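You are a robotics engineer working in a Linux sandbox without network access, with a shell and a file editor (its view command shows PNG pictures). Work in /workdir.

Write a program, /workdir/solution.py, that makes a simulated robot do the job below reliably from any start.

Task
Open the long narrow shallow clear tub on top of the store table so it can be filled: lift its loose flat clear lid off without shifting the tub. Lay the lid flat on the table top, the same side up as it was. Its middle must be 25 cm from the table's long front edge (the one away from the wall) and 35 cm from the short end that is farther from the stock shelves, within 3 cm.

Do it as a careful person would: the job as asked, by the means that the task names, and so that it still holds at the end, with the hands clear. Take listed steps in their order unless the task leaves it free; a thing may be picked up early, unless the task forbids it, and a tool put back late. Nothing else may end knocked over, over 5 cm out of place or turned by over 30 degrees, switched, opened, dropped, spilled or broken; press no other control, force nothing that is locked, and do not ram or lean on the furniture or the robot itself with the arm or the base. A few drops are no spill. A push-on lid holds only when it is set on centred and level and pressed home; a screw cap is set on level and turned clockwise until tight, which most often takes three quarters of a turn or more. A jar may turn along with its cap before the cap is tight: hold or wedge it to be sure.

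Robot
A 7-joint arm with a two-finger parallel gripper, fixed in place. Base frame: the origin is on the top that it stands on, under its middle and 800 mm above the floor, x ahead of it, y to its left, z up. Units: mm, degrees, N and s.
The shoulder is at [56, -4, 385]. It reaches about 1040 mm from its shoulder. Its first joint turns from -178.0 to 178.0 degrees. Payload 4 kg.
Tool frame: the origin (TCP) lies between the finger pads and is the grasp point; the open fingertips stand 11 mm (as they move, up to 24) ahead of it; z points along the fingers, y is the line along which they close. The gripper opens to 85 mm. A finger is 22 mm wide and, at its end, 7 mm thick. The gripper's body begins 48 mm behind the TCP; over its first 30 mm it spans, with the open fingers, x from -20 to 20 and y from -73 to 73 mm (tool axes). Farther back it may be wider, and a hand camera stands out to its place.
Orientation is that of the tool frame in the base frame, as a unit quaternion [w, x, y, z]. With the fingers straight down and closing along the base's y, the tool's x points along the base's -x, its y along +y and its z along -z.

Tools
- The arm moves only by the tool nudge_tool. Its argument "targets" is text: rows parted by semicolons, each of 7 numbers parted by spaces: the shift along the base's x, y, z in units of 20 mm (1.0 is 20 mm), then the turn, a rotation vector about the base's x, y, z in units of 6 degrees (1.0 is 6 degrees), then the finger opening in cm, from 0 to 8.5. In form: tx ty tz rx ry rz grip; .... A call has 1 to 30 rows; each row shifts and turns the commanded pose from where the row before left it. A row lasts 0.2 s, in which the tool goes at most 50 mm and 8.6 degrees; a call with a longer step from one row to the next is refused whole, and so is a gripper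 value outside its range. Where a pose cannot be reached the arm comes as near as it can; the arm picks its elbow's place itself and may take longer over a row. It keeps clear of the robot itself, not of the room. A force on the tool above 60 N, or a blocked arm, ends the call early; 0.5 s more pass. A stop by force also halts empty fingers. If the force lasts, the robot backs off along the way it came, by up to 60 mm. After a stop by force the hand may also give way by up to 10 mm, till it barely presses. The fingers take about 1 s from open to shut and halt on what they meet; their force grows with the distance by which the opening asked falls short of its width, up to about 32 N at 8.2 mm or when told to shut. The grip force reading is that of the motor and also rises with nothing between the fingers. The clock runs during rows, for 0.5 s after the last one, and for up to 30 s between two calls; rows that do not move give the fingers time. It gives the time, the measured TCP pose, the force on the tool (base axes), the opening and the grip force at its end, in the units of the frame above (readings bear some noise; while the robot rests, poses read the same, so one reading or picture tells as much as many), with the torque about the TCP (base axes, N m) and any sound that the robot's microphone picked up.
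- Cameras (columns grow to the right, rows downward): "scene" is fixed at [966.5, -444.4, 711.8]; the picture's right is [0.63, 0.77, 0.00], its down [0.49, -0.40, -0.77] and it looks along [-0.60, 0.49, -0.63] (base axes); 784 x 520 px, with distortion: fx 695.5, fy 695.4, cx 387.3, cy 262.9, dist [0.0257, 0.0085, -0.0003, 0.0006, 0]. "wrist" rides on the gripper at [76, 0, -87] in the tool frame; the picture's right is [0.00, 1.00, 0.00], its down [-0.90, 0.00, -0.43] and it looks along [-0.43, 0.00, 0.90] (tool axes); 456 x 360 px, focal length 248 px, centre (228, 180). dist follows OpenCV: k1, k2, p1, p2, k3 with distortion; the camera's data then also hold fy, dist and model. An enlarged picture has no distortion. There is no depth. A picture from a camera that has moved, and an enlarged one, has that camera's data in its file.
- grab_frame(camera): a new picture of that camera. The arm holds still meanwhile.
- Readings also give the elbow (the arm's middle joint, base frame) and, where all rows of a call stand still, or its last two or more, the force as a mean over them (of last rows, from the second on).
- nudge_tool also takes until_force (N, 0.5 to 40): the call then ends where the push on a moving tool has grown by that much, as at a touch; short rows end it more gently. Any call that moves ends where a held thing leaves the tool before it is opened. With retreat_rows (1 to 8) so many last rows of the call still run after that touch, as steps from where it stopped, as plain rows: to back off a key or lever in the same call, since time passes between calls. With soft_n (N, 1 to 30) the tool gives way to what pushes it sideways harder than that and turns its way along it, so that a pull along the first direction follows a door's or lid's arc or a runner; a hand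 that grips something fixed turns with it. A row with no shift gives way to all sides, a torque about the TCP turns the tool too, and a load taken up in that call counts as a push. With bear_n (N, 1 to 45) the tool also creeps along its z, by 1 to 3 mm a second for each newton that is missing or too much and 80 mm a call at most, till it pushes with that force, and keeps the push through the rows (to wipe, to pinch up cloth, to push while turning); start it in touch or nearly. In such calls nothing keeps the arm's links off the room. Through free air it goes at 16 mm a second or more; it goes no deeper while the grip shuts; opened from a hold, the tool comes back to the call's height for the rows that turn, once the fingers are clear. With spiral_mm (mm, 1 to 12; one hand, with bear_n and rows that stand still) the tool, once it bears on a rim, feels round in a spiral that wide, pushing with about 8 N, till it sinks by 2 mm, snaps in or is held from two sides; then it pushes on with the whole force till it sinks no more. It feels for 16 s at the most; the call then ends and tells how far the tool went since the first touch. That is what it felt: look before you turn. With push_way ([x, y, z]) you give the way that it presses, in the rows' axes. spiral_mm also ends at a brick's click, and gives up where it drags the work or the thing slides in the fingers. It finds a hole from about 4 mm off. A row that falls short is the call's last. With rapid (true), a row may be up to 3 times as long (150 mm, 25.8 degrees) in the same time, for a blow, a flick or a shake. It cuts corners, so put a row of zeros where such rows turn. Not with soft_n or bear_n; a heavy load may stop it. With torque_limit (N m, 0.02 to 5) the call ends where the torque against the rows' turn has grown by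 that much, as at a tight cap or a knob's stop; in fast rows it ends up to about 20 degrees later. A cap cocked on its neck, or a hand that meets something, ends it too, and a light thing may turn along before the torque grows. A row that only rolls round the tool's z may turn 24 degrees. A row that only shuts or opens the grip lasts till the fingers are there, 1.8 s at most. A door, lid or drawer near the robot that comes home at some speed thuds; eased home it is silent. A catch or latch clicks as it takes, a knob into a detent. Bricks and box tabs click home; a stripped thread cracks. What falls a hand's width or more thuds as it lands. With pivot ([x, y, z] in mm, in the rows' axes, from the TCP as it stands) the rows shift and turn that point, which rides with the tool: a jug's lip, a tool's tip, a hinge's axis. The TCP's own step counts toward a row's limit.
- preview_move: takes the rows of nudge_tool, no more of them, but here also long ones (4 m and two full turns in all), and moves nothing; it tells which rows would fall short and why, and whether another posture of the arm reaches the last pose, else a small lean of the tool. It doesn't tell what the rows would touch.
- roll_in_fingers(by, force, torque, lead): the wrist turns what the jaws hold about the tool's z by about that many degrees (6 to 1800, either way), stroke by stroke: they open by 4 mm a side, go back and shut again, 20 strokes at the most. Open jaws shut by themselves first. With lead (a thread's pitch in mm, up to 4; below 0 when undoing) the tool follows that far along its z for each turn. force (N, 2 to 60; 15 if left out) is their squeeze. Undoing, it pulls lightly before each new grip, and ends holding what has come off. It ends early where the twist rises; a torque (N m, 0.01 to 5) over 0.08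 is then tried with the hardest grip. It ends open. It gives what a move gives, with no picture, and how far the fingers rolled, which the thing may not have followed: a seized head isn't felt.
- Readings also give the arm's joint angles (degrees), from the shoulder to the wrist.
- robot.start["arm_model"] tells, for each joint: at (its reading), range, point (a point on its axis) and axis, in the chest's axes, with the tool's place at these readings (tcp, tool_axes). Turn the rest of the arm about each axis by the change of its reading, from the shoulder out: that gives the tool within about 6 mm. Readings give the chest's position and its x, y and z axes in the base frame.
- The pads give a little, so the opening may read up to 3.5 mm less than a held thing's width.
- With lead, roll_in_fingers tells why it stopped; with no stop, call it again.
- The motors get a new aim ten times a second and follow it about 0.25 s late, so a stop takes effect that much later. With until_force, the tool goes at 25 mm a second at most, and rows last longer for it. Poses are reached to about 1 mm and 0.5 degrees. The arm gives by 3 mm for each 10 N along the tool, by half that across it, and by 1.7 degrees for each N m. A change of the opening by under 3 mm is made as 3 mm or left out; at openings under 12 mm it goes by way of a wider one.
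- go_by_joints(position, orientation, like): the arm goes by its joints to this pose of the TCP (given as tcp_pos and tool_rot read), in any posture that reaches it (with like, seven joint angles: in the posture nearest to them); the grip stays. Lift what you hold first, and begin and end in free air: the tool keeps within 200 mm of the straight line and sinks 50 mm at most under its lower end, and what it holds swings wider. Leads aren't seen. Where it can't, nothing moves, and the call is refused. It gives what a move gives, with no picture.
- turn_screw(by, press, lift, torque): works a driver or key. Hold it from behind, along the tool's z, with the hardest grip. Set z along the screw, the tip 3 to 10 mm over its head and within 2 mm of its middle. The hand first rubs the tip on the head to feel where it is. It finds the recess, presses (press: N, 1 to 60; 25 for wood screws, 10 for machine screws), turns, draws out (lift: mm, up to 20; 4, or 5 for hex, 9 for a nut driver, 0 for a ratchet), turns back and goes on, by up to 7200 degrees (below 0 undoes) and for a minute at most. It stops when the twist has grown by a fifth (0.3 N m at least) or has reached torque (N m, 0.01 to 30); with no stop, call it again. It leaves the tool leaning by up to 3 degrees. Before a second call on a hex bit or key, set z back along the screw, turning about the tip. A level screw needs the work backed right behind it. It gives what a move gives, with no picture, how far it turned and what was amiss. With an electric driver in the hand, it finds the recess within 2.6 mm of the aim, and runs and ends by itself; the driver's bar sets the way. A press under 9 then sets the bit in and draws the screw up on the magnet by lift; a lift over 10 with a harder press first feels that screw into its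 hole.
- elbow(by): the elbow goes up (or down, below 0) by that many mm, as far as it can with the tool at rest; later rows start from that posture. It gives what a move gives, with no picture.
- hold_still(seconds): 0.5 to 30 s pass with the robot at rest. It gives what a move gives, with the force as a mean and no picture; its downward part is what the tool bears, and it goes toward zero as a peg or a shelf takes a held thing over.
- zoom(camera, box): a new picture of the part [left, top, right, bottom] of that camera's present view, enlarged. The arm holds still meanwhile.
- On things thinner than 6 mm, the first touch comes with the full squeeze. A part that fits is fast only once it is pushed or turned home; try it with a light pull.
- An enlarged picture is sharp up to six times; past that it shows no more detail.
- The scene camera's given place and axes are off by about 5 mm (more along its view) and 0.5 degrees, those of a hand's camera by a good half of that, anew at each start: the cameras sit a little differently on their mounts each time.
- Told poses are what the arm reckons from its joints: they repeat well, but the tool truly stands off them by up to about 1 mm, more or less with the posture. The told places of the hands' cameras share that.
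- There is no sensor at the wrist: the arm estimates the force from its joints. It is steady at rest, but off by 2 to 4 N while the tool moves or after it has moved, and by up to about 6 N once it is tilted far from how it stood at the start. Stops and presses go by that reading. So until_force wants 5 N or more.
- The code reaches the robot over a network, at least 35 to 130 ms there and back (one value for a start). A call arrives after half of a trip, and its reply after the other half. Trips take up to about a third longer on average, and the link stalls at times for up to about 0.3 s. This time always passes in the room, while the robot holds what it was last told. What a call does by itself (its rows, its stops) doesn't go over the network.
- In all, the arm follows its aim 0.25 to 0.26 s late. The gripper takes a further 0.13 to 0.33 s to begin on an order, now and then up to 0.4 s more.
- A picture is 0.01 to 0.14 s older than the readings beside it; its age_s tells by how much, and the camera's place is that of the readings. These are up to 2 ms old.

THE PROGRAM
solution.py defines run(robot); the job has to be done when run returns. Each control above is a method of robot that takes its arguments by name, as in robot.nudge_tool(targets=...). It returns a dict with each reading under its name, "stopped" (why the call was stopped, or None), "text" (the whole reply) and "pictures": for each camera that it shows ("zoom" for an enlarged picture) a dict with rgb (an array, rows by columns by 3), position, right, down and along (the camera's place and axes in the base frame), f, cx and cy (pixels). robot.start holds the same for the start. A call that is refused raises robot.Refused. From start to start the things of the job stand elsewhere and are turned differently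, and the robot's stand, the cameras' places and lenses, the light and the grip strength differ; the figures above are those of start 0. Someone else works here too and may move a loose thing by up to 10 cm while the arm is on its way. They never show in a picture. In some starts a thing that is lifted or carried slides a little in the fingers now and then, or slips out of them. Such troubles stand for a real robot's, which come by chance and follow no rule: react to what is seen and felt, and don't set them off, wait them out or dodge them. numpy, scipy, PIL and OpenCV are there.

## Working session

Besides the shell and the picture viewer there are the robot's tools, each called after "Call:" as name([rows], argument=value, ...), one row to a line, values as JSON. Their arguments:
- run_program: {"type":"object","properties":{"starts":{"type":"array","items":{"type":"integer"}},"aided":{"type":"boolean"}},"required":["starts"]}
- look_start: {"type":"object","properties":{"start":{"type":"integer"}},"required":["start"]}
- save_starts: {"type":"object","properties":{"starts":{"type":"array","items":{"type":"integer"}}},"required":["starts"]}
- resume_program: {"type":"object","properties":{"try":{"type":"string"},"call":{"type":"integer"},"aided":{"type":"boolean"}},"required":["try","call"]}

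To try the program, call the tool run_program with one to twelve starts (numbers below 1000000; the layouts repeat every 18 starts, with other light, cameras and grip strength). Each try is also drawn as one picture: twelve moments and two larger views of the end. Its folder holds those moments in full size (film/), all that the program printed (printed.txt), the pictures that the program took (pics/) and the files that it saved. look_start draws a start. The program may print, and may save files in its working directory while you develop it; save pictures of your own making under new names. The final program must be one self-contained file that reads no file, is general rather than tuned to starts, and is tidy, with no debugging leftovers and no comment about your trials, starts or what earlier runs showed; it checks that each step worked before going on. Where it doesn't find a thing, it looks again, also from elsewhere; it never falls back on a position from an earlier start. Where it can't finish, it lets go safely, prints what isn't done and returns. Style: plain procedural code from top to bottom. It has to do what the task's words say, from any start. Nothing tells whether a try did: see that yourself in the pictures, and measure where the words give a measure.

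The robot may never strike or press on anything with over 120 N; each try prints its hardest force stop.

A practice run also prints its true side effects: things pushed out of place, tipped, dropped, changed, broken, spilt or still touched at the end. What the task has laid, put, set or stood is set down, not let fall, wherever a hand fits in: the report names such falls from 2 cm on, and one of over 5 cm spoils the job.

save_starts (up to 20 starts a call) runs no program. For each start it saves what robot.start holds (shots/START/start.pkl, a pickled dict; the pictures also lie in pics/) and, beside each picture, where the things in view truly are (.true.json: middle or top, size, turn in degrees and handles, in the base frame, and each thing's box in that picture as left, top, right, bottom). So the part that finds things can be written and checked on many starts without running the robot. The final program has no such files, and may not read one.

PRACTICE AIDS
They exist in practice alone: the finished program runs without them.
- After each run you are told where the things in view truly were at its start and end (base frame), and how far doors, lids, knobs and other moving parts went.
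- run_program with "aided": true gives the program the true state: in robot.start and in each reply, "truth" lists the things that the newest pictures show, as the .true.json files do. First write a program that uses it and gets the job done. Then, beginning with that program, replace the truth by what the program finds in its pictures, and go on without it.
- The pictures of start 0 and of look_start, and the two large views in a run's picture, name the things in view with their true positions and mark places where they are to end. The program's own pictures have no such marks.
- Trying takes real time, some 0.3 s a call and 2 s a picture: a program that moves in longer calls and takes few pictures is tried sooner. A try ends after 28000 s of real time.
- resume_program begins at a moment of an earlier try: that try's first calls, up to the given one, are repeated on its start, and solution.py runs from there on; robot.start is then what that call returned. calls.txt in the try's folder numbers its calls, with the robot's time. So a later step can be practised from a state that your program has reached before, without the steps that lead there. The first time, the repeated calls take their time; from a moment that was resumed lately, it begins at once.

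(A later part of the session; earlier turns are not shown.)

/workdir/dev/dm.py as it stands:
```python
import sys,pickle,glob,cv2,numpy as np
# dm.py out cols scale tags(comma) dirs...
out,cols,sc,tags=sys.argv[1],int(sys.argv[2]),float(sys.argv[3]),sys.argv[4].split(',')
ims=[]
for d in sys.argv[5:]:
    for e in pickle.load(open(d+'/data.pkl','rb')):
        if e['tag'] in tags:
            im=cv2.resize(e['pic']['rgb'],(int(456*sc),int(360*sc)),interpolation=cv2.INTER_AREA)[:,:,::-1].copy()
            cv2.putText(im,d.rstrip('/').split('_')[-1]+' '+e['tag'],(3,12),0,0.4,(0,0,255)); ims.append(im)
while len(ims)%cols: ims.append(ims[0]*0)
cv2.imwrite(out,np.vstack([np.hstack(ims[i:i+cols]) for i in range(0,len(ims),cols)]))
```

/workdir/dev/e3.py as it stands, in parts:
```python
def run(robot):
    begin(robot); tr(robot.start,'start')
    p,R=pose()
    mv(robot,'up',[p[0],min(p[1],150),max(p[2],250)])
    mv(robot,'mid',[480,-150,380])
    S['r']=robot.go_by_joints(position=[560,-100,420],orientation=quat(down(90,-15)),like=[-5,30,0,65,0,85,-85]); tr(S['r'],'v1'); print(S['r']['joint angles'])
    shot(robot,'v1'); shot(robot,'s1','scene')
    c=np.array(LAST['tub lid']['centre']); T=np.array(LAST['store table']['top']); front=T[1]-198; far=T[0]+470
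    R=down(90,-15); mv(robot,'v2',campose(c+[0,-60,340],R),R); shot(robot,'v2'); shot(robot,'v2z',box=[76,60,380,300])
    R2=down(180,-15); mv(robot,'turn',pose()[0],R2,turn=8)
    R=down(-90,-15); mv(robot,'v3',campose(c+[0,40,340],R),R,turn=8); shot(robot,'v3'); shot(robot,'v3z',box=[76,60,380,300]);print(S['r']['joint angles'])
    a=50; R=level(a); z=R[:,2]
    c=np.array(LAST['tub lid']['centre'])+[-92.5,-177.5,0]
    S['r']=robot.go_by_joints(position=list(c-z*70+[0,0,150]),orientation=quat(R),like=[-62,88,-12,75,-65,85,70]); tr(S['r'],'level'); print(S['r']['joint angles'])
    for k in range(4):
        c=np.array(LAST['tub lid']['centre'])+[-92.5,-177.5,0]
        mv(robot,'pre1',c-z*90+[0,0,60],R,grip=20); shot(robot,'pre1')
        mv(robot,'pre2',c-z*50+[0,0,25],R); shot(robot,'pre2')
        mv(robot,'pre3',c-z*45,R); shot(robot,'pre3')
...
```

View /tmp/m.png

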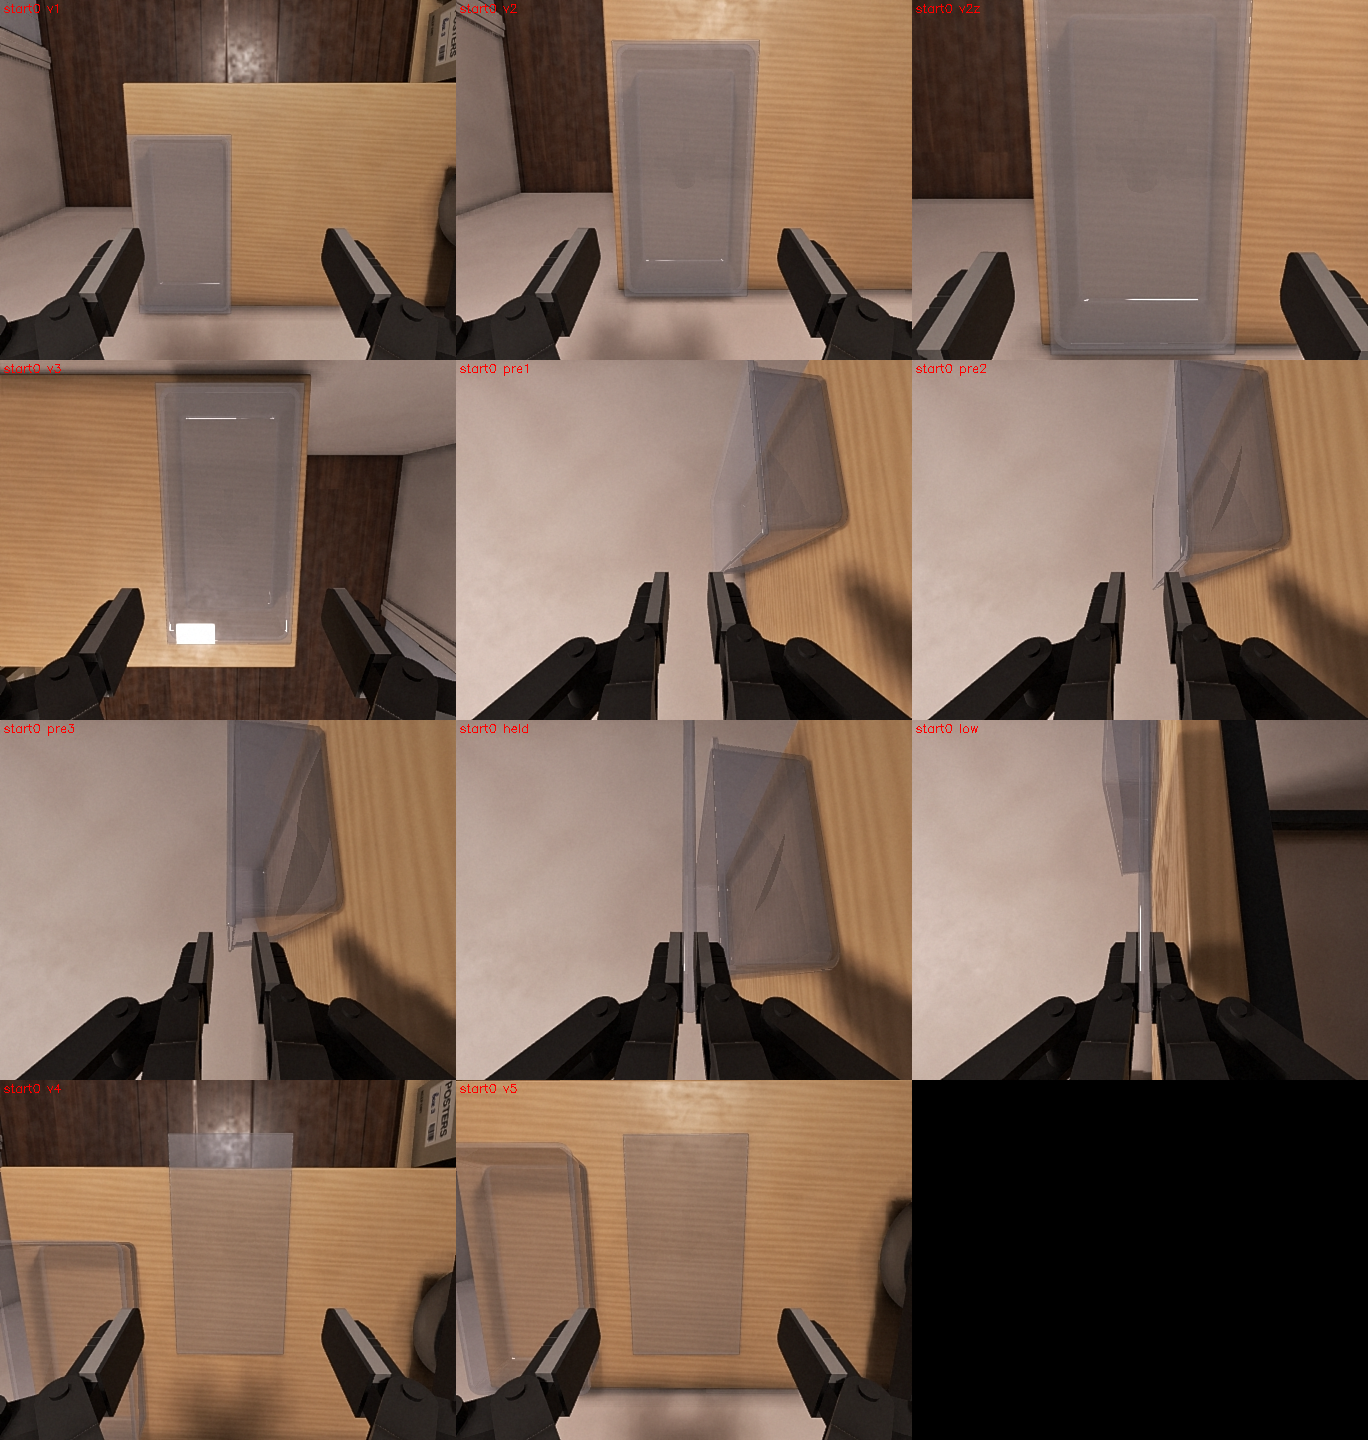

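```bash
cd /workdir/dev; cat > quiet.py <<'E'
import builtins
def print(*a,**k):
    with open('log.txt','a') as f: builtins.print(*a,file=f)
E
sed -i "s/; shot(robot,'v2z',box=\[76,60,380,300\])//; s/; shot(robot,'v3z',box=\[76,60,380,300\])//" e3.py
cat quiet.py lib0.py lib1.py e3.py > ../solution.py
```

```text
(no output)
```

Call:
run_program(starts=[1,2,3,4,5,6,7,8,9,10,11,12], aided=true)

```text
start 1: the program ran to its end; ended at 72 s after 47 calls; force stops 0; side effects: none; picture: runs/005_start1/film.png
truly, at the start (base frame, mm): tub lid middle [650.0, -75.0, 78.0], turned 180.0 degrees; store table top [300.0, -52.0, 0.0], turned 0.0 degrees; clear tub middle [650.0, -75.0, 38.0], turned 180.0 degrees
truly, at the end (base frame, mm): tub lid middle [421.0, 0.0, 3.0], turned -180.0 degrees; store table top [300.0, -52.0, 0.0], turned 0.0 degrees; clear tub middle [650.0, -74.0, 38.0], turned -180.0 degrees

start 2: the program ran to its end; ended at 81 s after 47 calls; force stops 0; side effects: none; picture: runs/005_start2/film.png
truly, at the start (base frame, mm): tub lid middle [650.0, 5.0, 78.0], turned 180.0 degrees; store table top [300.0, -2.0, 0.0], turned 0.0 degrees; clear tub middle [650.0, 5.0, 38.0], turned 180.0 degrees
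truly, at the end (base frame, mm): tub lid middle [421.0, 50.0, 3.0], turned -180.0 degrees; store table top [300.0, -2.0, 0.0], turned 0.0 degrees; clear tub middle [650.0, 5.0, 38.0], turned 180.0 degrees

start 3: the program ran to its end; ended at 83 s after 47 calls; force stops 0; side effects: none; picture: runs/005_start3/film.png
truly, at the start (base frame, mm): tub lid middle [628.0, 0.0, 78.0], turned 180.0 degrees; store table top [250.0, -52.0, 0.0], turned 0.0 degrees; clear tub middle [628.0, 0.0, 38.0], turned 180.0 degrees
truly, at the end (base frame, mm): tub lid middle [370.0, 1.0, 3.0], turned -180.0 degrees; store table top [250.0, -52.0, 0.0], turned 0.0 degrees; clear tub middle [628.0, 0.0, 38.0], turned -180.0 degrees

start 4: the program ran to its end; ended at 79 s after 47 calls; force stops 0; side effects: none; picture: runs/005_start4/film.png
truly, at the start (base frame, mm): tub lid middle [694.0, 50.0, 78.0], turned 180.0 degrees; store table top [300.0, -2.0, 0.0], turned 0.0 degrees
truly, at the end (base frame, mm): tub lid middle [423.0, 50.0, 3.0], turned 180.0 degrees; store table top [300.0, -2.0, 0.0], turned 0.0 degrees; clear tub middle [694.0, 50.0, 38.0], turned 180.0 degrees

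start 5: the program ran to its end; ended at 73 s after 47 calls; force stops 0; side effects: none; picture: runs/005_start5/film.png
truly, at the start (base frame, mm): tub lid middle [650.0, -108.0, 78.0], turned 180.0 degrees; store table top [300.0, -52.0, 0.0], turned 0.0 degrees; clear tub middle [650.0, -108.0, 38.0], turned 180.0 degrees
truly, at the end (base frame, mm): tub lid middle [421.0, 1.0, 3.0], turned -180.0 degrees; store table top [300.0, -52.0, 0.0], turned 0.0 degrees; clear tub middle [650.0, -108.0, 38.0], turned -180.0 degrees

start 6: the program ran to its end; ended at 82 s after 47 calls; force stops 0; side effects: none; picture: runs/005_start6/film.png
truly, at the start (base frame, mm): tub lid middle [650.0, 99.0, 78.0], turned 180.0 degrees; store table top [300.0, -2.0, 0.0], turned 0.0 degrees; clear tub middle [650.0, 99.0, 38.0], turned 180.0 degrees
truly, at the end (base frame, mm): tub lid middle [419.0, 49.0, 3.0], turned -180.0 degrees; store table top [300.0, -2.0, 0.0], turned 0.0 degrees; clear tub middle [650.0, 99.0, 38.0], turned 180.0 degrees

start 7: the program ran to its end; ended at 75 s after 47 calls; force stops 0; side effects: none; picture: runs/005_start7/film.png
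truly, at the start (base frame, mm): tub lid middle [600.0, 91.0, 78.0], turned 180.0 degrees; store table top [250.0, -2.0, 0.0], turned 0.0 degrees; clear tub middle [600.0, 91.0, 38.0], turned 180.0 degrees
truly, at the end (base frame, mm): tub lid middle [371.0, 51.0, 3.0], turned -180.0 degrees; store table top [250.0, -2.0, 0.0], turned 0.0 degrees; clear tub middle [600.0, 91.0, 38.0], turned 180.0 degrees

start 8: the program ran to its end; ended at 70 s after 47 calls; force stops 0; side effects: none; picture: runs/005_start8/film.png
truly, at the start (base frame, mm): tub lid middle [650.0, -72.0, 78.0], turned 180.0 degrees; store table top [300.0, -52.0, 0.0], turned 0.0 degrees; clear tub middle [650.0, -72.0, 38.0], turned 180.0 degrees
truly, at the end (base frame, mm): tub lid middle [420.0, 1.0, 3.0], turned 180.0 degrees; store table top [300.0, -52.0, 0.0], turned 0.0 degrees; clear tub middle [650.0, -72.0, 38.0], turned -180.0 degrees

start 9: the program ran to its end; ended at 75 s after 47 calls; force stops 0; side effects: none; picture: runs/005_start9/film.png
truly, at the start (base frame, mm): tub lid middle [650.0, 34.0, 78.0], turned 180.0 degrees; store table top [300.0, -52.0, 0.0], turned 0.0 degrees; clear tub middle [650.0, 34.0, 38.0], turned 180.0 degrees
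truly, at the end (base frame, mm): tub lid middle [422.0, 0.0, 3.0], turned 180.0 degrees; store table top [300.0, -52.0, 0.0], turned 0.0 degrees; clear tub middle [651.0, 35.0, 38.0], turned -180.0 degrees

start 10: the program ran to its end; ended at 73 s after 47 calls; force stops 0; side effects: none; picture: runs/005_start10/film.png
truly, at the start (base frame, mm): tub lid middle [691.0, 0.0, 78.0], turned 180.0 degrees; store table top [300.0, -52.0, 0.0], turned 0.0 degrees; clear tub middle [691.0, 0.0, 38.0], turned 180.0 degrees
truly, at the end (base frame, mm): tub lid middle [419.0, 1.0, 3.0], turned -180.0 degrees; store table top [300.0, -52.0, 0.0], turned 0.0 degrees; clear tub middle [691.0, 0.0, 38.0], turned 180.0 degrees

start 11: the program ran to its end; ended at 84 s after 47 calls; force stops 0; side effects: none; picture: runs/005_start11/film.png
truly, at the start (base frame, mm): tub lid middle [600.0, -17.0, 78.0], turned 180.0 degrees; store table top [250.0, -2.0, 0.0], turned 0.0 degrees; clear tub middle [600.0, -17.0, 38.0], turned 180.0 degrees
truly, at the end (base frame, mm): tub lid middle [368.0, 48.0, 3.0], turned -180.0 degrees; store table top [250.0, -2.0, 0.0], turned 0.0 degrees; clear tub middle [600.0, -17.0, 38.0], turned -180.0 degrees

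start 12: the program ran to its end; ended at 84 s after 47 calls; force stops 0; side effects: none; picture: runs/005_start12/film.png
truly, at the start (base frame, mm): tub lid middle [635.0, 0.0, 78.0], turned 180.0 degrees; store table top [250.0, -52.0, 0.0], turned 0.0 degrees; clear tub middle [635.0, 0.0, 38.0], turned 180.0 degrees
truly, at the end (base frame, mm): tub lid middle [371.0, 1.0, 3.0], turned -180.0 degrees; store table top [250.0, -52.0, 0.0], turned 0.0 degrees; clear tub middle [636.0, 1.0, 38.0], turned -180.0 degrees
```

```bash
cd /workdir; for i in 1 4 9 11; do echo == $i; grep -E '^(in|shut|lift|pull|open|deep|carry|lower|set|push)' runs/005_start$i/log.txt | cut -c1-170; done; grep -l EXTRA runs/005*/log.txt; grep -h "stop [^N]" runs/005*/log.txt | head; grep -h '^\[' runs/005_start{1,5,6,11}/log.txt
```

```text
== 1
in       lid ([650.0, -75.0, 78.0], 180.0, 0) tub ([650.0, -75.0], 180.0) t 24.5 p [549.6, -262.4, 78.8] F [0.8, -2.7, 3.0] w 19.9 g 0.2 stop None 
shut     lid ([650.0, -75.0, 78.0], -180.0, 0) tub ([650.0, -75.0], 180.0) t 25.8 p [549.0, -263.6, 78.1] F [0.9, -1.9, 4.2] w 6.0 g 33.0 stop None 
lift     lid ([649.0, -73.0, 78.0], -180.0, 0) tub ([650.0, -74.0], -180.0) t 26.7 p [548.5, -261.9, 79.1] F [0.8, -3.0, 2.9] w 6.0 g 32.8 stop None 
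pull     lid ([650.0, -109.0, 79.0], -180.0, 0) tub ([650.0, -74.0], -180.0) t 28.4 p [549.3, -297.3, 79.6] F [0.0, -2.1, 2.2] w 6.0 g 32.6 stop None 
open     lid ([651.0, -109.0, 78.0], -180.0, 0) tub ([650.0, -74.0], -180.0) t 30.5 p [549.3, -297.7, 78.5] F [1.0, -2.7, 3.4] w 19.9 g 0.1 stop None 
deep     lid ([651.0, -109.0, 78.0], -180.0, 0) tub ([650.0, -74.0], -180.0) t 31.8 p [569.5, -275.3, 77.8] F [0.0, -2.6, 3.0] w 19.9 g 0.0 stop None 
shut     lid ([651.0, -109.0, 78.0], -180.0, 0) tub ([650.0, -74.0], -180.0) t 33.2 p [569.5, -275.4, 78.0] F [0.9, -2.1, 4.3] w 6.0 g 32.4 stop None 
lift     lid ([651.0, -109.0, 93.0], 180.0, 0) tub ([650.0, -74.0], -180.0) t 34.3 p [569.5, -275.5, 93.2] F [1.4, -2.5, 3.1] w 6.0 g 32.5 stop None 
carry    lid ([419.0, -109.0, 94.0], -180.0, 0) tub ([650.0, -74.0], -180.0) t 38.2 p [338.5, -275.5, 92.9] F [0.0, -2.1, 2.2] w 6.0 g 32.8 stop None 
carry2   lid ([422.0, -122.0, 93.0], 180.0, 0) tub ([650.0, -74.0], -180.0) t 38.9 p [339.9, -287.6, 92.5] F [1.0, -1.1, 3.2] w 6.0 g 32.4 stop None 
lower    lid ([421.0, -122.0, 25.0], 180.0, 0) tub ([650.0, -74.0], -180.0) t 40.7 p [339.4, -288.3, 26.3] F [1.7, -2.4, 2.4] w 6.0 g 32.3 stop None 
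set      lid ([421.0, -122.0, 3.0], 180.0, 0) tub ([650.0, -74.0], -180.0) t 42.4 p [339.5, -287.9, 3.1] F [1.0, -1.7, 3.2] w 6.0 g 32.4 stop None 
open     lid ([421.0, -122.0, 3.0], -180.0, 0) tub ([650.0, -74.0], -180.0) t 43.7 p [339.5, -287.9, 3.1] F [1.0, -1.7, 3.2] w 24.7 g 0.0 stop None 
push     lid ([421.0, 0.0, 3.0], -180.0, 0) tub ([650.0, -74.0], -180.0) t 66.7 p [421.0, -189.5, 12.5] F [0.2, 0.0, 0.3] w 84.7 g 0.0 stop None 
== 4
in       lid ([694.0, 50.0, 78.0], 180.0, 0) tub ([694.0, 50.0], 180.0) t 26.8 p [593.1, -137.1, 77.8] F [0.7, -0.3, -1.3] w 20.0 g 0.0 stop None 
shut     lid ([694.0, 50.0, 78.0], 180.0, 0) tub ([694.0, 50.0], 180.0) t 28.2 p [592.9, -137.6, 77.8] F [1.0, -1.0, -1.3] w 6.0 g 31.6 stop None 
lift     lid ([694.0, 50.0, 79.0], -180.0, 0) tub ([694.0, 50.0], 180.0) t 29.0 p [592.8, -137.7, 80.0] F [0.8, -0.5, -2.0] w 6.0 g 31.2 stop None 
pull     lid ([694.0, 16.0, 80.0], -180.0, 0) tub ([694.0, 50.0], 180.0) t 30.8 p [593.2, -172.1, 79.9] F [0.6, 1.1, -1.8] w 6.0 g 31.7 stop None 
open     lid ([694.0, 15.0, 78.0], -180.0, 0) tub ([694.0, 50.0], 180.0) t 33.1 p [593.2, -173.2, 79.0] F [0.7, 0.8, -1.1] w 20.0 g 0.1 stop None 
deep     lid ([694.0, 15.0, 78.0], -180.0, 0) tub ([694.0, 50.0], 180.0) t 34.7 p [614.4, -149.8, 77.8] F [0.9, 0.4, -0.8] w 20.0 g 0.2 stop None 
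shut     lid ([694.0, 15.0, 78.0], -180.0, 0) tub ([694.0, 50.0], 180.0) t 36.0 p [612.8, -151.1, 77.8] F [0.5, 0.1, -0.1] w 6.0 g 32.1 stop None 
lift     lid ([695.0, 16.0, 93.0], -180.0, 0) tub ([694.0, 50.0], 180.0) t 37.2 p [613.6, -150.0, 93.0] F [0.3, 1.1, -1.2] w 6.0 g 31.7 stop None 
carry    lid ([421.0, 15.0, 93.0], -180.0, 0) tub ([694.0, 50.0], 180.0) t 41.8 p [339.8, -150.3, 93.9] F [1.4, 0.6, -2.4] w 6.0 g 31.5 stop None 
carry2   lid ([420.0, -72.0, 92.0], -180.0, 0) tub ([694.0, 50.0], 180.0) t 43.6 p [339.5, -237.5, 93.2] F [1.1, 1.9, -1.7] w 6.0 g 31.2 stop None 
lower    lid ([421.0, -73.0, 23.0], -180.0, 0) tub ([694.0, 50.0], 180.0) t 45.5 p [340.0, -238.2, 23.8] F [-0.1, 0.7, -0.7] w 6.0 g 31.2 stop None 
set      lid ([420.0, -73.0, 4.0], -180.0, 0) tub ([694.0, 50.0], 180.0) t 47.4 p [338.8, -238.6, 4.0] F [1.3, -0.3, -1.0] w 6.0 g 31.7 stop None 
open     lid ([421.0, -72.0, 3.0], -180.0, 0) tub ([694.0, 50.0], 180.0) t 48.7 p [339.8, -237.5, 3.6] F [1.3, 0.1, -0.9] w 24.8 g 0.0 stop None 
push     lid ([423.0, 50.0, 3.0], 180.0, 0) tub ([694.0, 50.0], 180.0) t 73.2 p [420.8, -137.9, 12.6] F [1.6, 1.5, 1.7] w 85.2 g 0.0 stop None 
== 9
in       lid ([650.0, 34.0, 78.0], 180.0, 0) tub ([650.0, 34.0], 180.0) t 25.7 p [548.8, -153.4, 78.5] F [3.1, -2.1, -0.5] w 20.4 g 0.1 stop None 
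shut     lid ([650.0, 34.0, 78.0], -180.0, 0) tub ([650.0, 34.0], 180.0) t 27.1 p [548.6, -153.5, 78.4] F [2.8, -2.2, -0.7] w 6.0 g 38.5 stop None 
lift     lid ([650.0, 35.0, 79.0], -179.0, 0) tub ([651.0, 35.0], -180.0) t 27.9 p [549.6, -153.6, 78.9] F [2.1, -2.5, -0.4] w 6.0 g 38.7 stop None 
pull     lid ([651.0, -2.0, 81.0], -180.0, 0) tub ([651.0, 35.0], -180.0) t 29.7 p [549.1, -189.3, 80.9] F [4.4, -0.1, -1.7] w 6.0 g 38.6 stop None 
open     lid ([651.0, 0.0, 78.0], 180.0, 0) tub ([651.0, 35.0], -180.0) t 31.9 p [549.0, -187.7, 77.9] F [4.4, -1.3, 0.3] w 20.0 g 0.1 stop None 
deep     lid ([651.0, 0.0, 78.0], 180.0, 0) tub ([651.0, 35.0], -180.0) t 33.3 p [569.3, -165.8, 78.1] F [4.3, -2.4, -1.2] w 20.0 g 0.1 stop None 
shut     lid ([651.0, 0.0, 78.0], 180.0, 0) tub ([651.0, 35.0], -180.0) t 34.6 p [569.5, -167.4, 78.0] F [5.4, -2.9, 0.6] w 6.0 g 38.4 stop None 
lift     lid ([650.0, 2.0, 91.0], -180.0, 0) tub ([651.0, 35.0], -180.0) t 35.9 p [569.8, -166.2, 92.5] F [4.6, -3.2, -1.9] w 6.0 g 38.6 stop None 
carry    lid ([420.0, 1.0, 92.0], -180.0, 0) tub ([651.0, 35.0], -180.0) t 39.8 p [338.7, -166.1, 92.2] F [2.3, -2.7, -2.7] w 6.0 g 38.3 stop None 
carry2   lid ([423.0, -121.0, 94.0], 180.0, 0) tub ([651.0, 35.0], -180.0) t 42.3 p [340.4, -287.8, 93.2] F [3.2, -0.5, -0.5] w 6.0 g 38.5 stop None 
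lower    lid ([422.0, -121.0, 24.0], 180.0, 0) tub ([651.0, 35.0], -180.0) t 44.2 p [339.5, -287.3, 24.9] F [3.9, -2.5, -0.9] w 6.0 g 37.7 stop None 
set      lid ([421.0, -122.0, 3.0], 180.0, 0) tub ([651.0, 35.0], -180.0) t 46.2 p [338.9, -288.7, 3.4] F [2.3, -1.5, 0.2] w 6.0 g 38.3 stop None 
open     lid ([420.0, -122.0, 3.0], -180.0, 0) tub ([651.0, 35.0], -180.0) t 47.5 p [339.9, -287.9, 3.6] F [2.0, -2.2, 0.1] w 24.8 g 0.0 stop None 
push     lid ([422.0, 0.0, 3.0], 180.0, 0) tub ([651.0, 35.0], -180.0) t 69.3 p [420.4, -188.8, 13.0] F [1.1, 0.0, -1.3] w 85.2 g 0.1 stop None 
== 11
in       lid ([600.0, -17.0, 78.0], 180.0, 0) tub ([600.0, -17.0], 180.0) t 36.6 p [499.3, -204.9, 78.6] F [0.9, -0.4, 0.4] w 20.3 g 0.1 stop None 
shut     lid ([600.0, -17.0, 78.0], 180.0, 0) tub ([600.0, -17.0], -180.0) t 38.0 p [499.3, -204.6, 78.3] F [-0.5, 1.6, 0.1] w 5.9 g 42.0 stop None 
lift     lid ([600.0, -17.0, 78.0], 180.0, 0) tub ([600.0, -17.0], -180.0) t 38.8 p [499.0, -204.7, 79.1] F [0.6, -0.2, -0.1] w 5.9 g 40.9 stop None 
pull     lid ([601.0, -53.0, 79.0], 180.0, 0) tub ([600.0, -17.0], -180.0) t 40.6 p [498.8, -239.7, 80.1] F [0.2, 2.8, -0.1] w 5.9 g 41.9 stop None 
open     lid ([601.0, -53.0, 78.0], 180.0, 0) tub ([600.0, -17.0], -180.0) t 42.7 p [499.0, -239.6, 78.4] F [1.4, 0.4, 0.6] w 20.0 g 0.1 stop None 
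deep     lid ([601.0, -53.0, 78.0], 180.0, 0) tub ([600.0, -17.0], -180.0) t 44.1 p [519.7, -216.8, 78.0] F [-0.2, -0.3, -1.2] w 20.0 g 0.1 stop None 
shut     lid ([601.0, -53.0, 78.0], 180.0, 0) tub ([600.0, -17.0], -180.0) t 45.4 p [519.4, -217.9, 78.4] F [1.0, 1.3, 2.4] w 5.9 g 41.5 stop None 
lift     lid ([600.0, -53.0, 90.0], 179.0, 1) tub ([600.0, -17.0], -180.0) t 46.6 p [518.6, -217.7, 92.7] F [0.3, 0.6, -1.0] w 5.9 g 41.6 stop None 
carry    lid ([371.0, -53.0, 92.0], 180.0, 0) tub ([600.0, -17.0], -180.0) t 50.5 p [290.1, -218.0, 92.4] F [0.5, 1.8, 0.0] w 5.9 g 41.1 stop None 
carry2   lid ([372.0, -73.0, 92.0], 179.0, 0) tub ([600.0, -17.0], -180.0) t 51.6 p [289.7, -237.2, 92.6] F [-0.6, 1.9, -2.6] w 5.9 g 41.0 stop None 
lower    lid ([372.0, -74.0, 24.0], 179.0, 0) tub ([600.0, -17.0], -180.0) t 53.5 p [289.7, -238.3, 25.0] F [0.6, 0.3, 0.1] w 5.9 g 41.7 stop None 
set      lid ([371.0, -72.0, 3.0], 180.0, 0) tub ([600.0, -17.0], -180.0) t 55.3 p [290.2, -237.2, 3.6] F [2.0, 1.4, 1.3] w 5.9 g 41.5 stop None 
open     lid ([370.0, -74.0, 3.0], 180.0, 0) tub ([600.0, -17.0], -180.0) t 56.6 p [289.3, -238.5, 3.5] F [1.8, 0.6, -0.1] w 24.8 g 0.1 stop None 
push     lid ([368.0, 48.0, 3.0], 180.0, 0) tub ([600.0, -17.0], -180.0) t 79.1 p [369.7, -140.2, 13.2] F [0.7, -0.1, 0.9] w 84.8 g 0.0 stop None 
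runs/005_start1/log.txt
runs/005_start2/log.txt
runs/005_start3/log.txt
runs/005_start5/log.txt
runs/005_start6/log.txt
[4.1, 26.8, 10.8, 71.1, 10.3, 81.4, -86.0]
[-32.3, 53.1, -45.0, 53.6, 19.9, 83.9, 89.3]
[-70.5, 77.9, -11.3, 65.4, -60.9, 98.3, 52.7]
[-67.5, 96.6, -11.3, 51.1, -59.8, 96.4, 56.7]
[-83.0, 99.1, -2.9, 59.4, -48.1, 102.5, 72.4]
[-2.1, 16.0, 7.4, 112.1, 16.3, 51.0, -91.0]
[3.6, 26.8, 10.3, 71.1, 10.4, 81.3, -85.8]
[-34.0, 54.3, -44.2, 50.4, 19.8, 86.0, 92.6]
[-72.9, 81.5, -16.1, 56.1, -57.2, 99.8, 45.8]
[-69.3, 100.4, -15.7, 40.3, -55.8, 99.3, 49.6]
[-85.4, 99.5, -7.8, 59.4, -43.6, 99.9, 69.4]
[-2.7, 15.9, 6.7, 112.3, 16.8, 50.7, -91.2]
[3.3, 26.7, 9.8, 71.1, 10.5, 81.3, -86.0]
[-18.9, 50.6, -47.2, 60.9, 20.6, 76.4, 71.2]
[-75.4, 74.6, -29.6, 100.2, -57.3, 68.6, 69.3]
[-70.7, 94.4, -26.4, 86.1, -54.4, 67.8, 75.9]
[-88.0, 98.4, -12.2, 70.9, -39.3, 90.4, 73.9]
[5.0, 15.5, 6.5, 112.8, 16.7, 52.7, -99.1]
[3.4, 26.5, 9.7, 71.4, 10.9, 81.0, -86.2]
[-35.0, 45.6, -48.2, 71.7, 18.0, 73.8, 82.0]
[-73.1, 72.8, -9.7, 84.1, -58.9, 94.3, 65.2]
[-70.5, 91.7, -9.6, 71.6, -58.1, 90.5, 70.6]
[-86.5, 97.0, 0.1, 72.4, -44.2, 97.7, 82.7]
[4.4, 9.7, 5.3, 120.9, 18.1, 50.9, -100.8]
```

Call:
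run_program(starts=[13,14,15,16,17,118,219,320,421,522,623,724], aided=true)

```text
start 13: the program ran to its end; ended at 90 s after 47 calls; force stops 0; side effects: none; picture: runs/006_start13/film.png
truly, at the start (base frame, mm): tub lid middle [650.0, 171.0, 78.0], turned 180.0 degrees; store table top [300.0, 48.0, 0.0], turned 0.0 degrees; clear tub middle [650.0, 171.0, 38.0], turned 180.0 degrees
truly, at the end (base frame, mm): tub lid middle [418.0, 100.0, 3.0], turned -180.0 degrees; store table top [300.0, 48.0, 0.0], turned 0.0 degrees; clear tub middle [650.0, 171.0, 38.0], turned -180.0 degrees

start 14: the program ran to its end; ended at 76 s after 47 calls; force stops 0; side effects: none; picture: runs/006_start14/film.png
truly, at the start (base frame, mm): tub lid middle [650.0, 105.0, 78.0], turned 180.0 degrees; store table top [300.0, -2.0, 0.0], turned 0.0 degrees; clear tub middle [650.0, 105.0, 38.0], turned 180.0 degrees
truly, at the end (base frame, mm): tub lid middle [420.0, 50.0, 3.0], turned 180.0 degrees; store table top [300.0, -2.0, 0.0], turned 0.0 degrees; clear tub middle [651.0, 106.0, 38.0], turned -180.0 degrees

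start 15: the program ran to its end; ended at 86 s after 47 calls; force stops 0; side effects: none; picture: runs/006_start15/film.png
truly, at the start (base frame, mm): tub lid middle [711.0, 100.0, 78.0], turned 180.0 degrees; store table top [300.0, 48.0, 0.0], turned 0.0 degrees; clear tub middle [711.0, 100.0, 38.0], turned 180.0 degrees
truly, at the end (base frame, mm): tub lid middle [420.0, 99.0, 3.0], turned -180.0 degrees; store table top [300.0, 48.0, 0.0], turned 0.0 degrees; clear tub middle [711.0, 100.0, 38.0], turned 180.0 degrees

start 16: the program ran to its end; ended at 72 s after 47 calls; force stops 0; side effects: none; picture: runs/006_start16/film.png
truly, at the start (base frame, mm): tub lid middle [650.0, 105.0, 78.0], turned 180.0 degrees; store table top [300.0, -2.0, 0.0], turned 0.0 degrees; clear tub middle [650.0, 105.0, 38.0], turned 180.0 degrees
truly, at the end (base frame, mm): tub lid middle [421.0, 50.0, 3.0], turned -180.0 degrees; store table top [300.0, -2.0, 0.0], turned 0.0 degrees; clear tub middle [650.0, 105.0, 38.0], turned -180.0 degrees

start 17: the program ran to its end; ended at 87 s after 47 calls; force stops 0; side effects: none; picture: runs/006_start17/film.png
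truly, at the start (base frame, mm): tub lid middle [711.0, 100.0, 78.0], turned 180.0 degrees; store table top [300.0, 48.0, 0.0], turned 0.0 degrees
truly, at the end (base frame, mm): tub lid middle [421.0, 100.0, 3.0], turned -180.0 degrees; store table top [300.0, 48.0, 0.0], turned 0.0 degrees; clear tub middle [711.0, 100.0, 38.0], turned 180.0 degrees

start 118: the program ran to its end; ended at 85 s after 47 calls; force stops 0; side effects: none; picture: runs/006_start118/film.png
truly, at the start (base frame, mm): tub lid middle [691.0, 0.0, 78.0], turned 180.0 degrees; store table top [300.0, -52.0, 0.0], turned 0.0 degrees; clear tub middle [691.0, 0.0, 38.0], turned 180.0 degrees
truly, at the end (base frame, mm): tub lid middle [420.0, 0.0, 3.0], turned -180.0 degrees; store table top [300.0, -52.0, 0.0], turned 0.0 degrees; clear tub middle [691.0, 0.0, 38.0], turned 180.0 degrees

start 219: the program ran to its end; ended at 77 s after 47 calls; force stops 0; side effects: none; picture: runs/006_start219/film.png
truly, at the start (base frame, mm): tub lid middle [628.0, 0.0, 78.0], turned 180.0 degrees; store table top [250.0, -52.0, 0.0], turned 0.0 degrees
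truly, at the end (base frame, mm): tub lid middle [372.0, 1.0, 3.0], turned 180.0 degrees; store table top [250.0, -52.0, 0.0], turned 0.0 degrees; clear tub middle [629.0, 1.0, 38.0], turned -180.0 degrees

start 320: the program ran to its end; ended at 72 s after 47 calls; force stops 0; side effects: none; picture: runs/006_start320/film.png
truly, at the start (base frame, mm): tub lid middle [650.0, 105.0, 78.0], turned 180.0 degrees; store table top [300.0, -2.0, 0.0], turned 0.0 degrees
truly, at the end (base frame, mm): tub lid middle [419.0, 51.0, 3.0], turned -180.0 degrees; store table top [300.0, -2.0, 0.0], turned 0.0 degrees; clear tub middle [651.0, 106.0, 38.0], turned -180.0 degrees

start 421: the program ran to its end; ended at 71 s after 47 calls; force stops 0; side effects: none; picture: runs/006_start421/film.png
truly, at the start (base frame, mm): tub lid middle [600.0, 91.0, 78.0], turned 180.0 degrees; store table top [250.0, -2.0, 0.0], turned 0.0 degrees
truly, at the end (base frame, mm): tub lid middle [372.0, 51.0, 3.0], turned -180.0 degrees; store table top [250.0, -2.0, 0.0], turned 0.0 degrees; clear tub middle [600.0, 91.0, 38.0], turned -180.0 degrees

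start 522: the program ran to its end; ended at 75 s after 47 calls; force stops 0; side effects: none; picture: runs/006_start522/film.png
truly, at the start (base frame, mm): tub lid middle [650.0, 26.0, 78.0], turned 180.0 degrees; store table top [300.0, -52.0, 0.0], turned 0.0 degrees; clear tub middle [650.0, 26.0, 38.0], turned 180.0 degrees
truly, at the end (base frame, mm): tub lid middle [419.0, 0.0, 3.0], turned -180.0 degrees; store table top [300.0, -52.0, 0.0], turned 0.0 degrees; clear tub middle [651.0, 27.0, 38.0], turned 180.0 degrees

start 623: the program ran to its end; ended at 81 s after 47 calls; force stops 0; side effects: none; picture: runs/006_start623/film.png
truly, at the start (base frame, mm): tub lid middle [600.0, -17.0, 78.0], turned 180.0 degrees; store table top [250.0, -2.0, 0.0], turned 0.0 degrees; clear tub middle [600.0, -17.0, 38.0], turned 180.0 degrees
truly, at the end (base frame, mm): tub lid middle [370.0, 49.0, 3.0], turned -180.0 degrees; store table top [250.0, -2.0, 0.0], turned 0.0 degrees; clear tub middle [600.0, -17.0, 38.0], turned 180.0 degrees

start 724: the program ran to its end; ended at 85 s after 47 calls; force stops 0; side effects: none; picture: runs/006_start724/film.png
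truly, at the start (base frame, mm): tub lid middle [694.0, 50.0, 78.0], turned 180.0 degrees; store table top [300.0, -2.0, 0.0], turned 0.0 degrees
truly, at the end (base frame, mm): tub lid middle [419.0, 50.0, 3.0], turned -180.0 degrees; store table top [300.0, -2.0, 0.0], turned 0.0 degrees; clear tub middle [694.0, 51.0, 38.0], turned -180.0 degrees
```

```bash
cd /workdir; grep -h EXTRA runs/00[56]*/log.txt | sort | uniq -c | cut -c1-250; python3 - <<'E'
import re,glob,numpy as np
for f in sorted(glob.glob('runs/00[56]*/log.txt')):
    o=[]
    for l in open(f):
        m=re.match(r'(\w+)\s+lid \(\[(.*?)\], (.*?), (\d+)\).* p \[(.*?)\]',l)
        if m and m[1] in('lift','carry','carry2','lower','set'):
            c=np.array(eval(m[2])); p=np.array(eval(m[5])); o.append('%s %s/%d/%s'%(m[1][:2],np.round(c-p).astype(int),float(m[3])%360-180,m[4]))
    print(f.split('/')[1],' '.join(o[1:]))
E
python3 dev/dm.py /tmp/m.png 5 0.7 v1 runs/00[56]*
```

```text
      1    EXTRA {'mean force': [-0.02, -0.01, -0.07]}
      1    EXTRA {'mean force': [-0.02, -0.22, 0.09]}
      1    EXTRA {'mean force': [-0.05, 0.0, -0.01]}
      1    EXTRA {'mean force': [-0.05, 0.1, -0.03]}
      1    EXTRA {'mean force': [-0.18, -0.26, -0.23]}
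      1    EXTRA {'mean force': [0.0, -0.01, 0.01]}
      1    EXTRA {'mean force': [0.01, -0.04, 0.06]}
      1    EXTRA {'mean force': [0.01, 0.0, -0.01]}
      1    EXTRA {'mean force': [0.02, 0.0, -0.01]}
      1    EXTRA {'mean force': [0.04, 0.03, -0.08]}
      1    EXTRA {'mean force': [0.25, 0.15, -0.22]}
      1    EXTRA {'mean force': [0.27, -0.14, 0.12]}
      1    EXTRA {'mean force': [0.73, -0.2, -0.49]}
005_start1 li [ 82 166   0]/0/0 ca [ 80 166   1]/0/0 ca [ 82 166   0]/0/0 lo [ 82 166  -1]/0/0 se [ 82 166   0]/0/0
005_start10 li [ 80 167   0]/0/0 ca [ 81 166  -1]/0/0 ca [ 81 166   0]/0/0 lo [ 80 166   0]/0/0 se [ 80 166   0]/0/0
005_start11 li [ 81 165  -3]/-1/1 ca [ 81 165   0]/0/0 ca [ 82 164  -1]/-1/0 lo [ 82 164  -1]/-1/0 se [ 81 165  -1]/0/0
005_start12 li [ 81 166  -2]/0/1 ca [ 83 166   1]/-1/0 ca [ 84 165   0]/-1/0 lo [ 84 165  -1]/-1/0 se [ 84 165   0]/-1/0
005_start2 li [ 81 166   0]/0/0 ca [ 80 166   1]/0/0 ca [ 80 166   1]/0/0 lo [ 82 165  -2]/0/1 se [ 82 166   1]/0/0
005_start3 li [ 80 168  -7]/0/2 ca [ 79 168  -1]/1/0 ca [ 80 168  -1]/0/0 lo [ 80 167  -1]/0/0 se [ 80 168   0]/0/0
005_start4 li [ 81 166   0]/0/0 ca [ 81 165  -1]/0/0 ca [ 80 166  -1]/0/0 lo [ 81 165  -1]/0/0 se [ 81 166   0]/0/0
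005_start5 li [ 83 166   0]/-1/0 ca [ 85 165   0]/-1/0 ca [ 84 166   0]/-1/0 lo [ 84 165  -1]/-1/1 se [ 84 166   0]/-1/0
005_start6 li [ 80 166   0]/0/0 ca [ 79 166   1]/0/0 ca [ 79 166   1]/0/0 lo [ 80 166   0]/0/0 se [ 80 166   0]/0/0
005_start7 li [ 81 166  -1]/0/0 ca [ 85 164   0]/-1/0 ca [ 85 164   0]/-1/0 lo [ 85 164  -1]/-1/1 se [ 85 164  -1]/-1/0
005_start8 li [ 79 167  -1]/1/0 ca [ 80 166   0]/1/0 ca [ 80 167   0]/1/0 lo [ 81 166  -1]/0/1 se [ 80 166   0]/0/0
005_start9 li [ 80 168  -2]/0/0 ca [ 81 167   0]/0/0 ca [ 83 167   1]/0/0 lo [ 82 166  -1]/0/0 se [ 82 167   0]/0/0
006_start118 li [ 81 166  -3]/0/1 ca [ 81 165   0]/0/0 ca [ 81 166  -1]/0/0 lo [ 80 165  -1]/0/0 se [ 81 165   0]/0/0
006_start13 li [ 81 166   0]/0/0 ca [ 86 163   1]/-2/0 ca [ 86 164  -1]/-2/0 lo [ 87 163   0]/-3/0 se [ 86 163   0]/-2/0
006_start14 li [ 78 166  -1]/1/1 ca [ 79 165   0]/1/0 ca [ 79 166   0]/1/0 lo [ 80 165  -1]/0/0 se [ 78 166   0]/1/0
006_start15 li [ 82 166   0]/0/0 ca [ 80 166   0]/0/0 ca [ 81 166   0]/0/0 lo [ 81 166   0]/0/0 se [ 81 166  -1]/0/0
006_start16 li [ 79 166  -1]/1/0 ca [ 80 166   0]/1/0 ca [ 80 165  -1]/0/0 lo [ 80 166  -1]/0/1 se [ 79 167   0]/1/0
006_start17 li [ 81 165  -1]/0/0 ca [ 82 166   0]/0/0 ca [ 80 167   0]/0/0 lo [ 83 166  -1]/-1/0 se [ 81 167   0]/0/0
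006_start219 li [ 82 164  -1]/0/0 ca [ 83 164   1]/-1/0 ca [ 82 165   0]/0/0 lo [ 82 164   0]/-1/0 se [ 83 164   0]/-1/0
006_start320 li [ 82 167   0]/-1/1 ca [ 82 166   1]/-1/1 ca [ 82 166   1]/-1/0 lo [ 82 166   0]/-1/0 se [ 83 166   0]/-1/0
006_start421 li [ 84 166  -2]/0/1 ca [ 82 166  -2]/0/1 ca [ 81 166  -1]/0/0 lo [ 82 166  -1]/0/0 se [ 82 167   0]/0/0
006_start522 li [ 82 166   1]/0/0 ca [ 83 165   0]/-1/0 ca [ 83 166   0]/0/0 lo [ 83 165   0]/0/0 se [ 82 166   0]/0/0
006_start623 li [ 82 166  -2]/0/1 ca [ 82 166  -1]/0/0 ca [ 82 166  -1]/0/0 lo [ 82 166   0]/0/0 se [ 82 166   0]/0/0
006_start724 li [ 78 168  -2]/1/0 ca [ 79 167  -1]/1/0 ca [ 80 166  -2]/0/0 lo [ 80 166  -1]/0/0 se [ 80 166   0]/0/0
```

View /tmp/m.png

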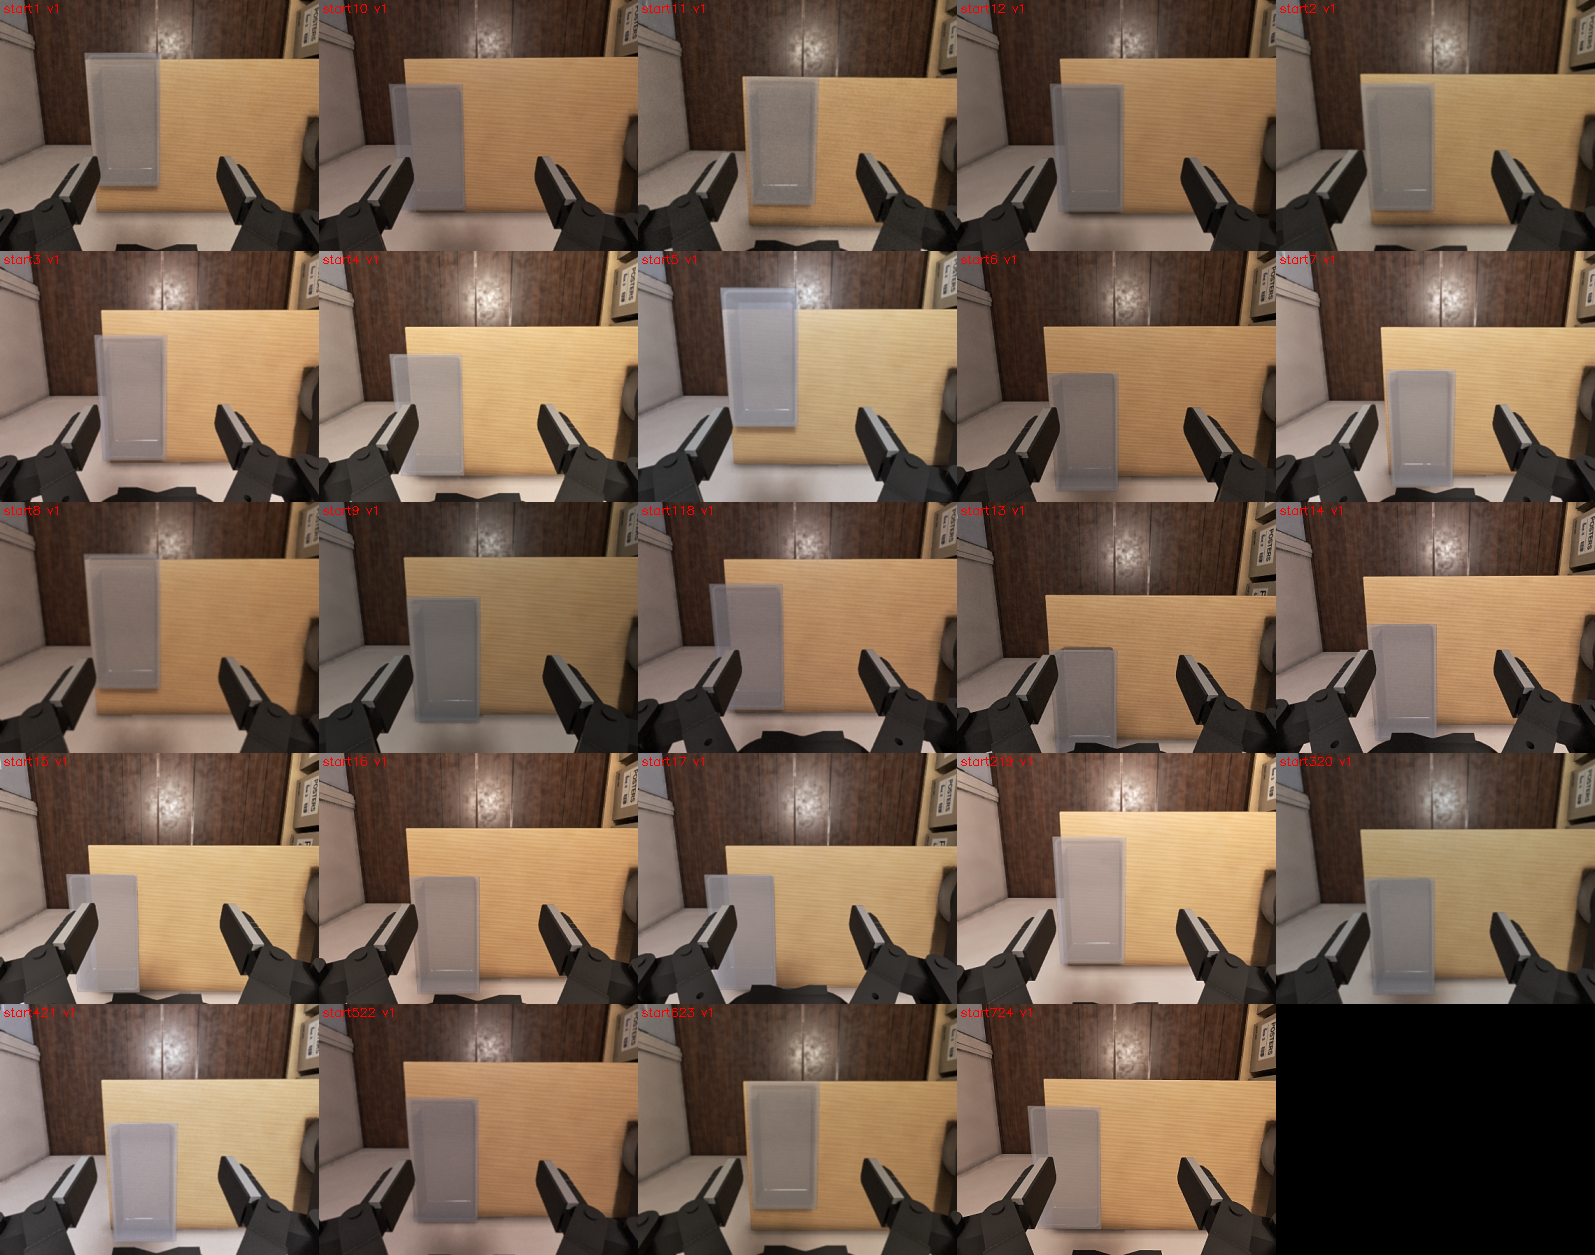

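```bash
cd /workdir; python3 dev/dm.py /tmp/m.png 6 0.6 s2,pre1,pre2 runs/005_start{1,2,3,5,7,9} runs/006_start{13,15,17,320}
```

```text
(no output)
```

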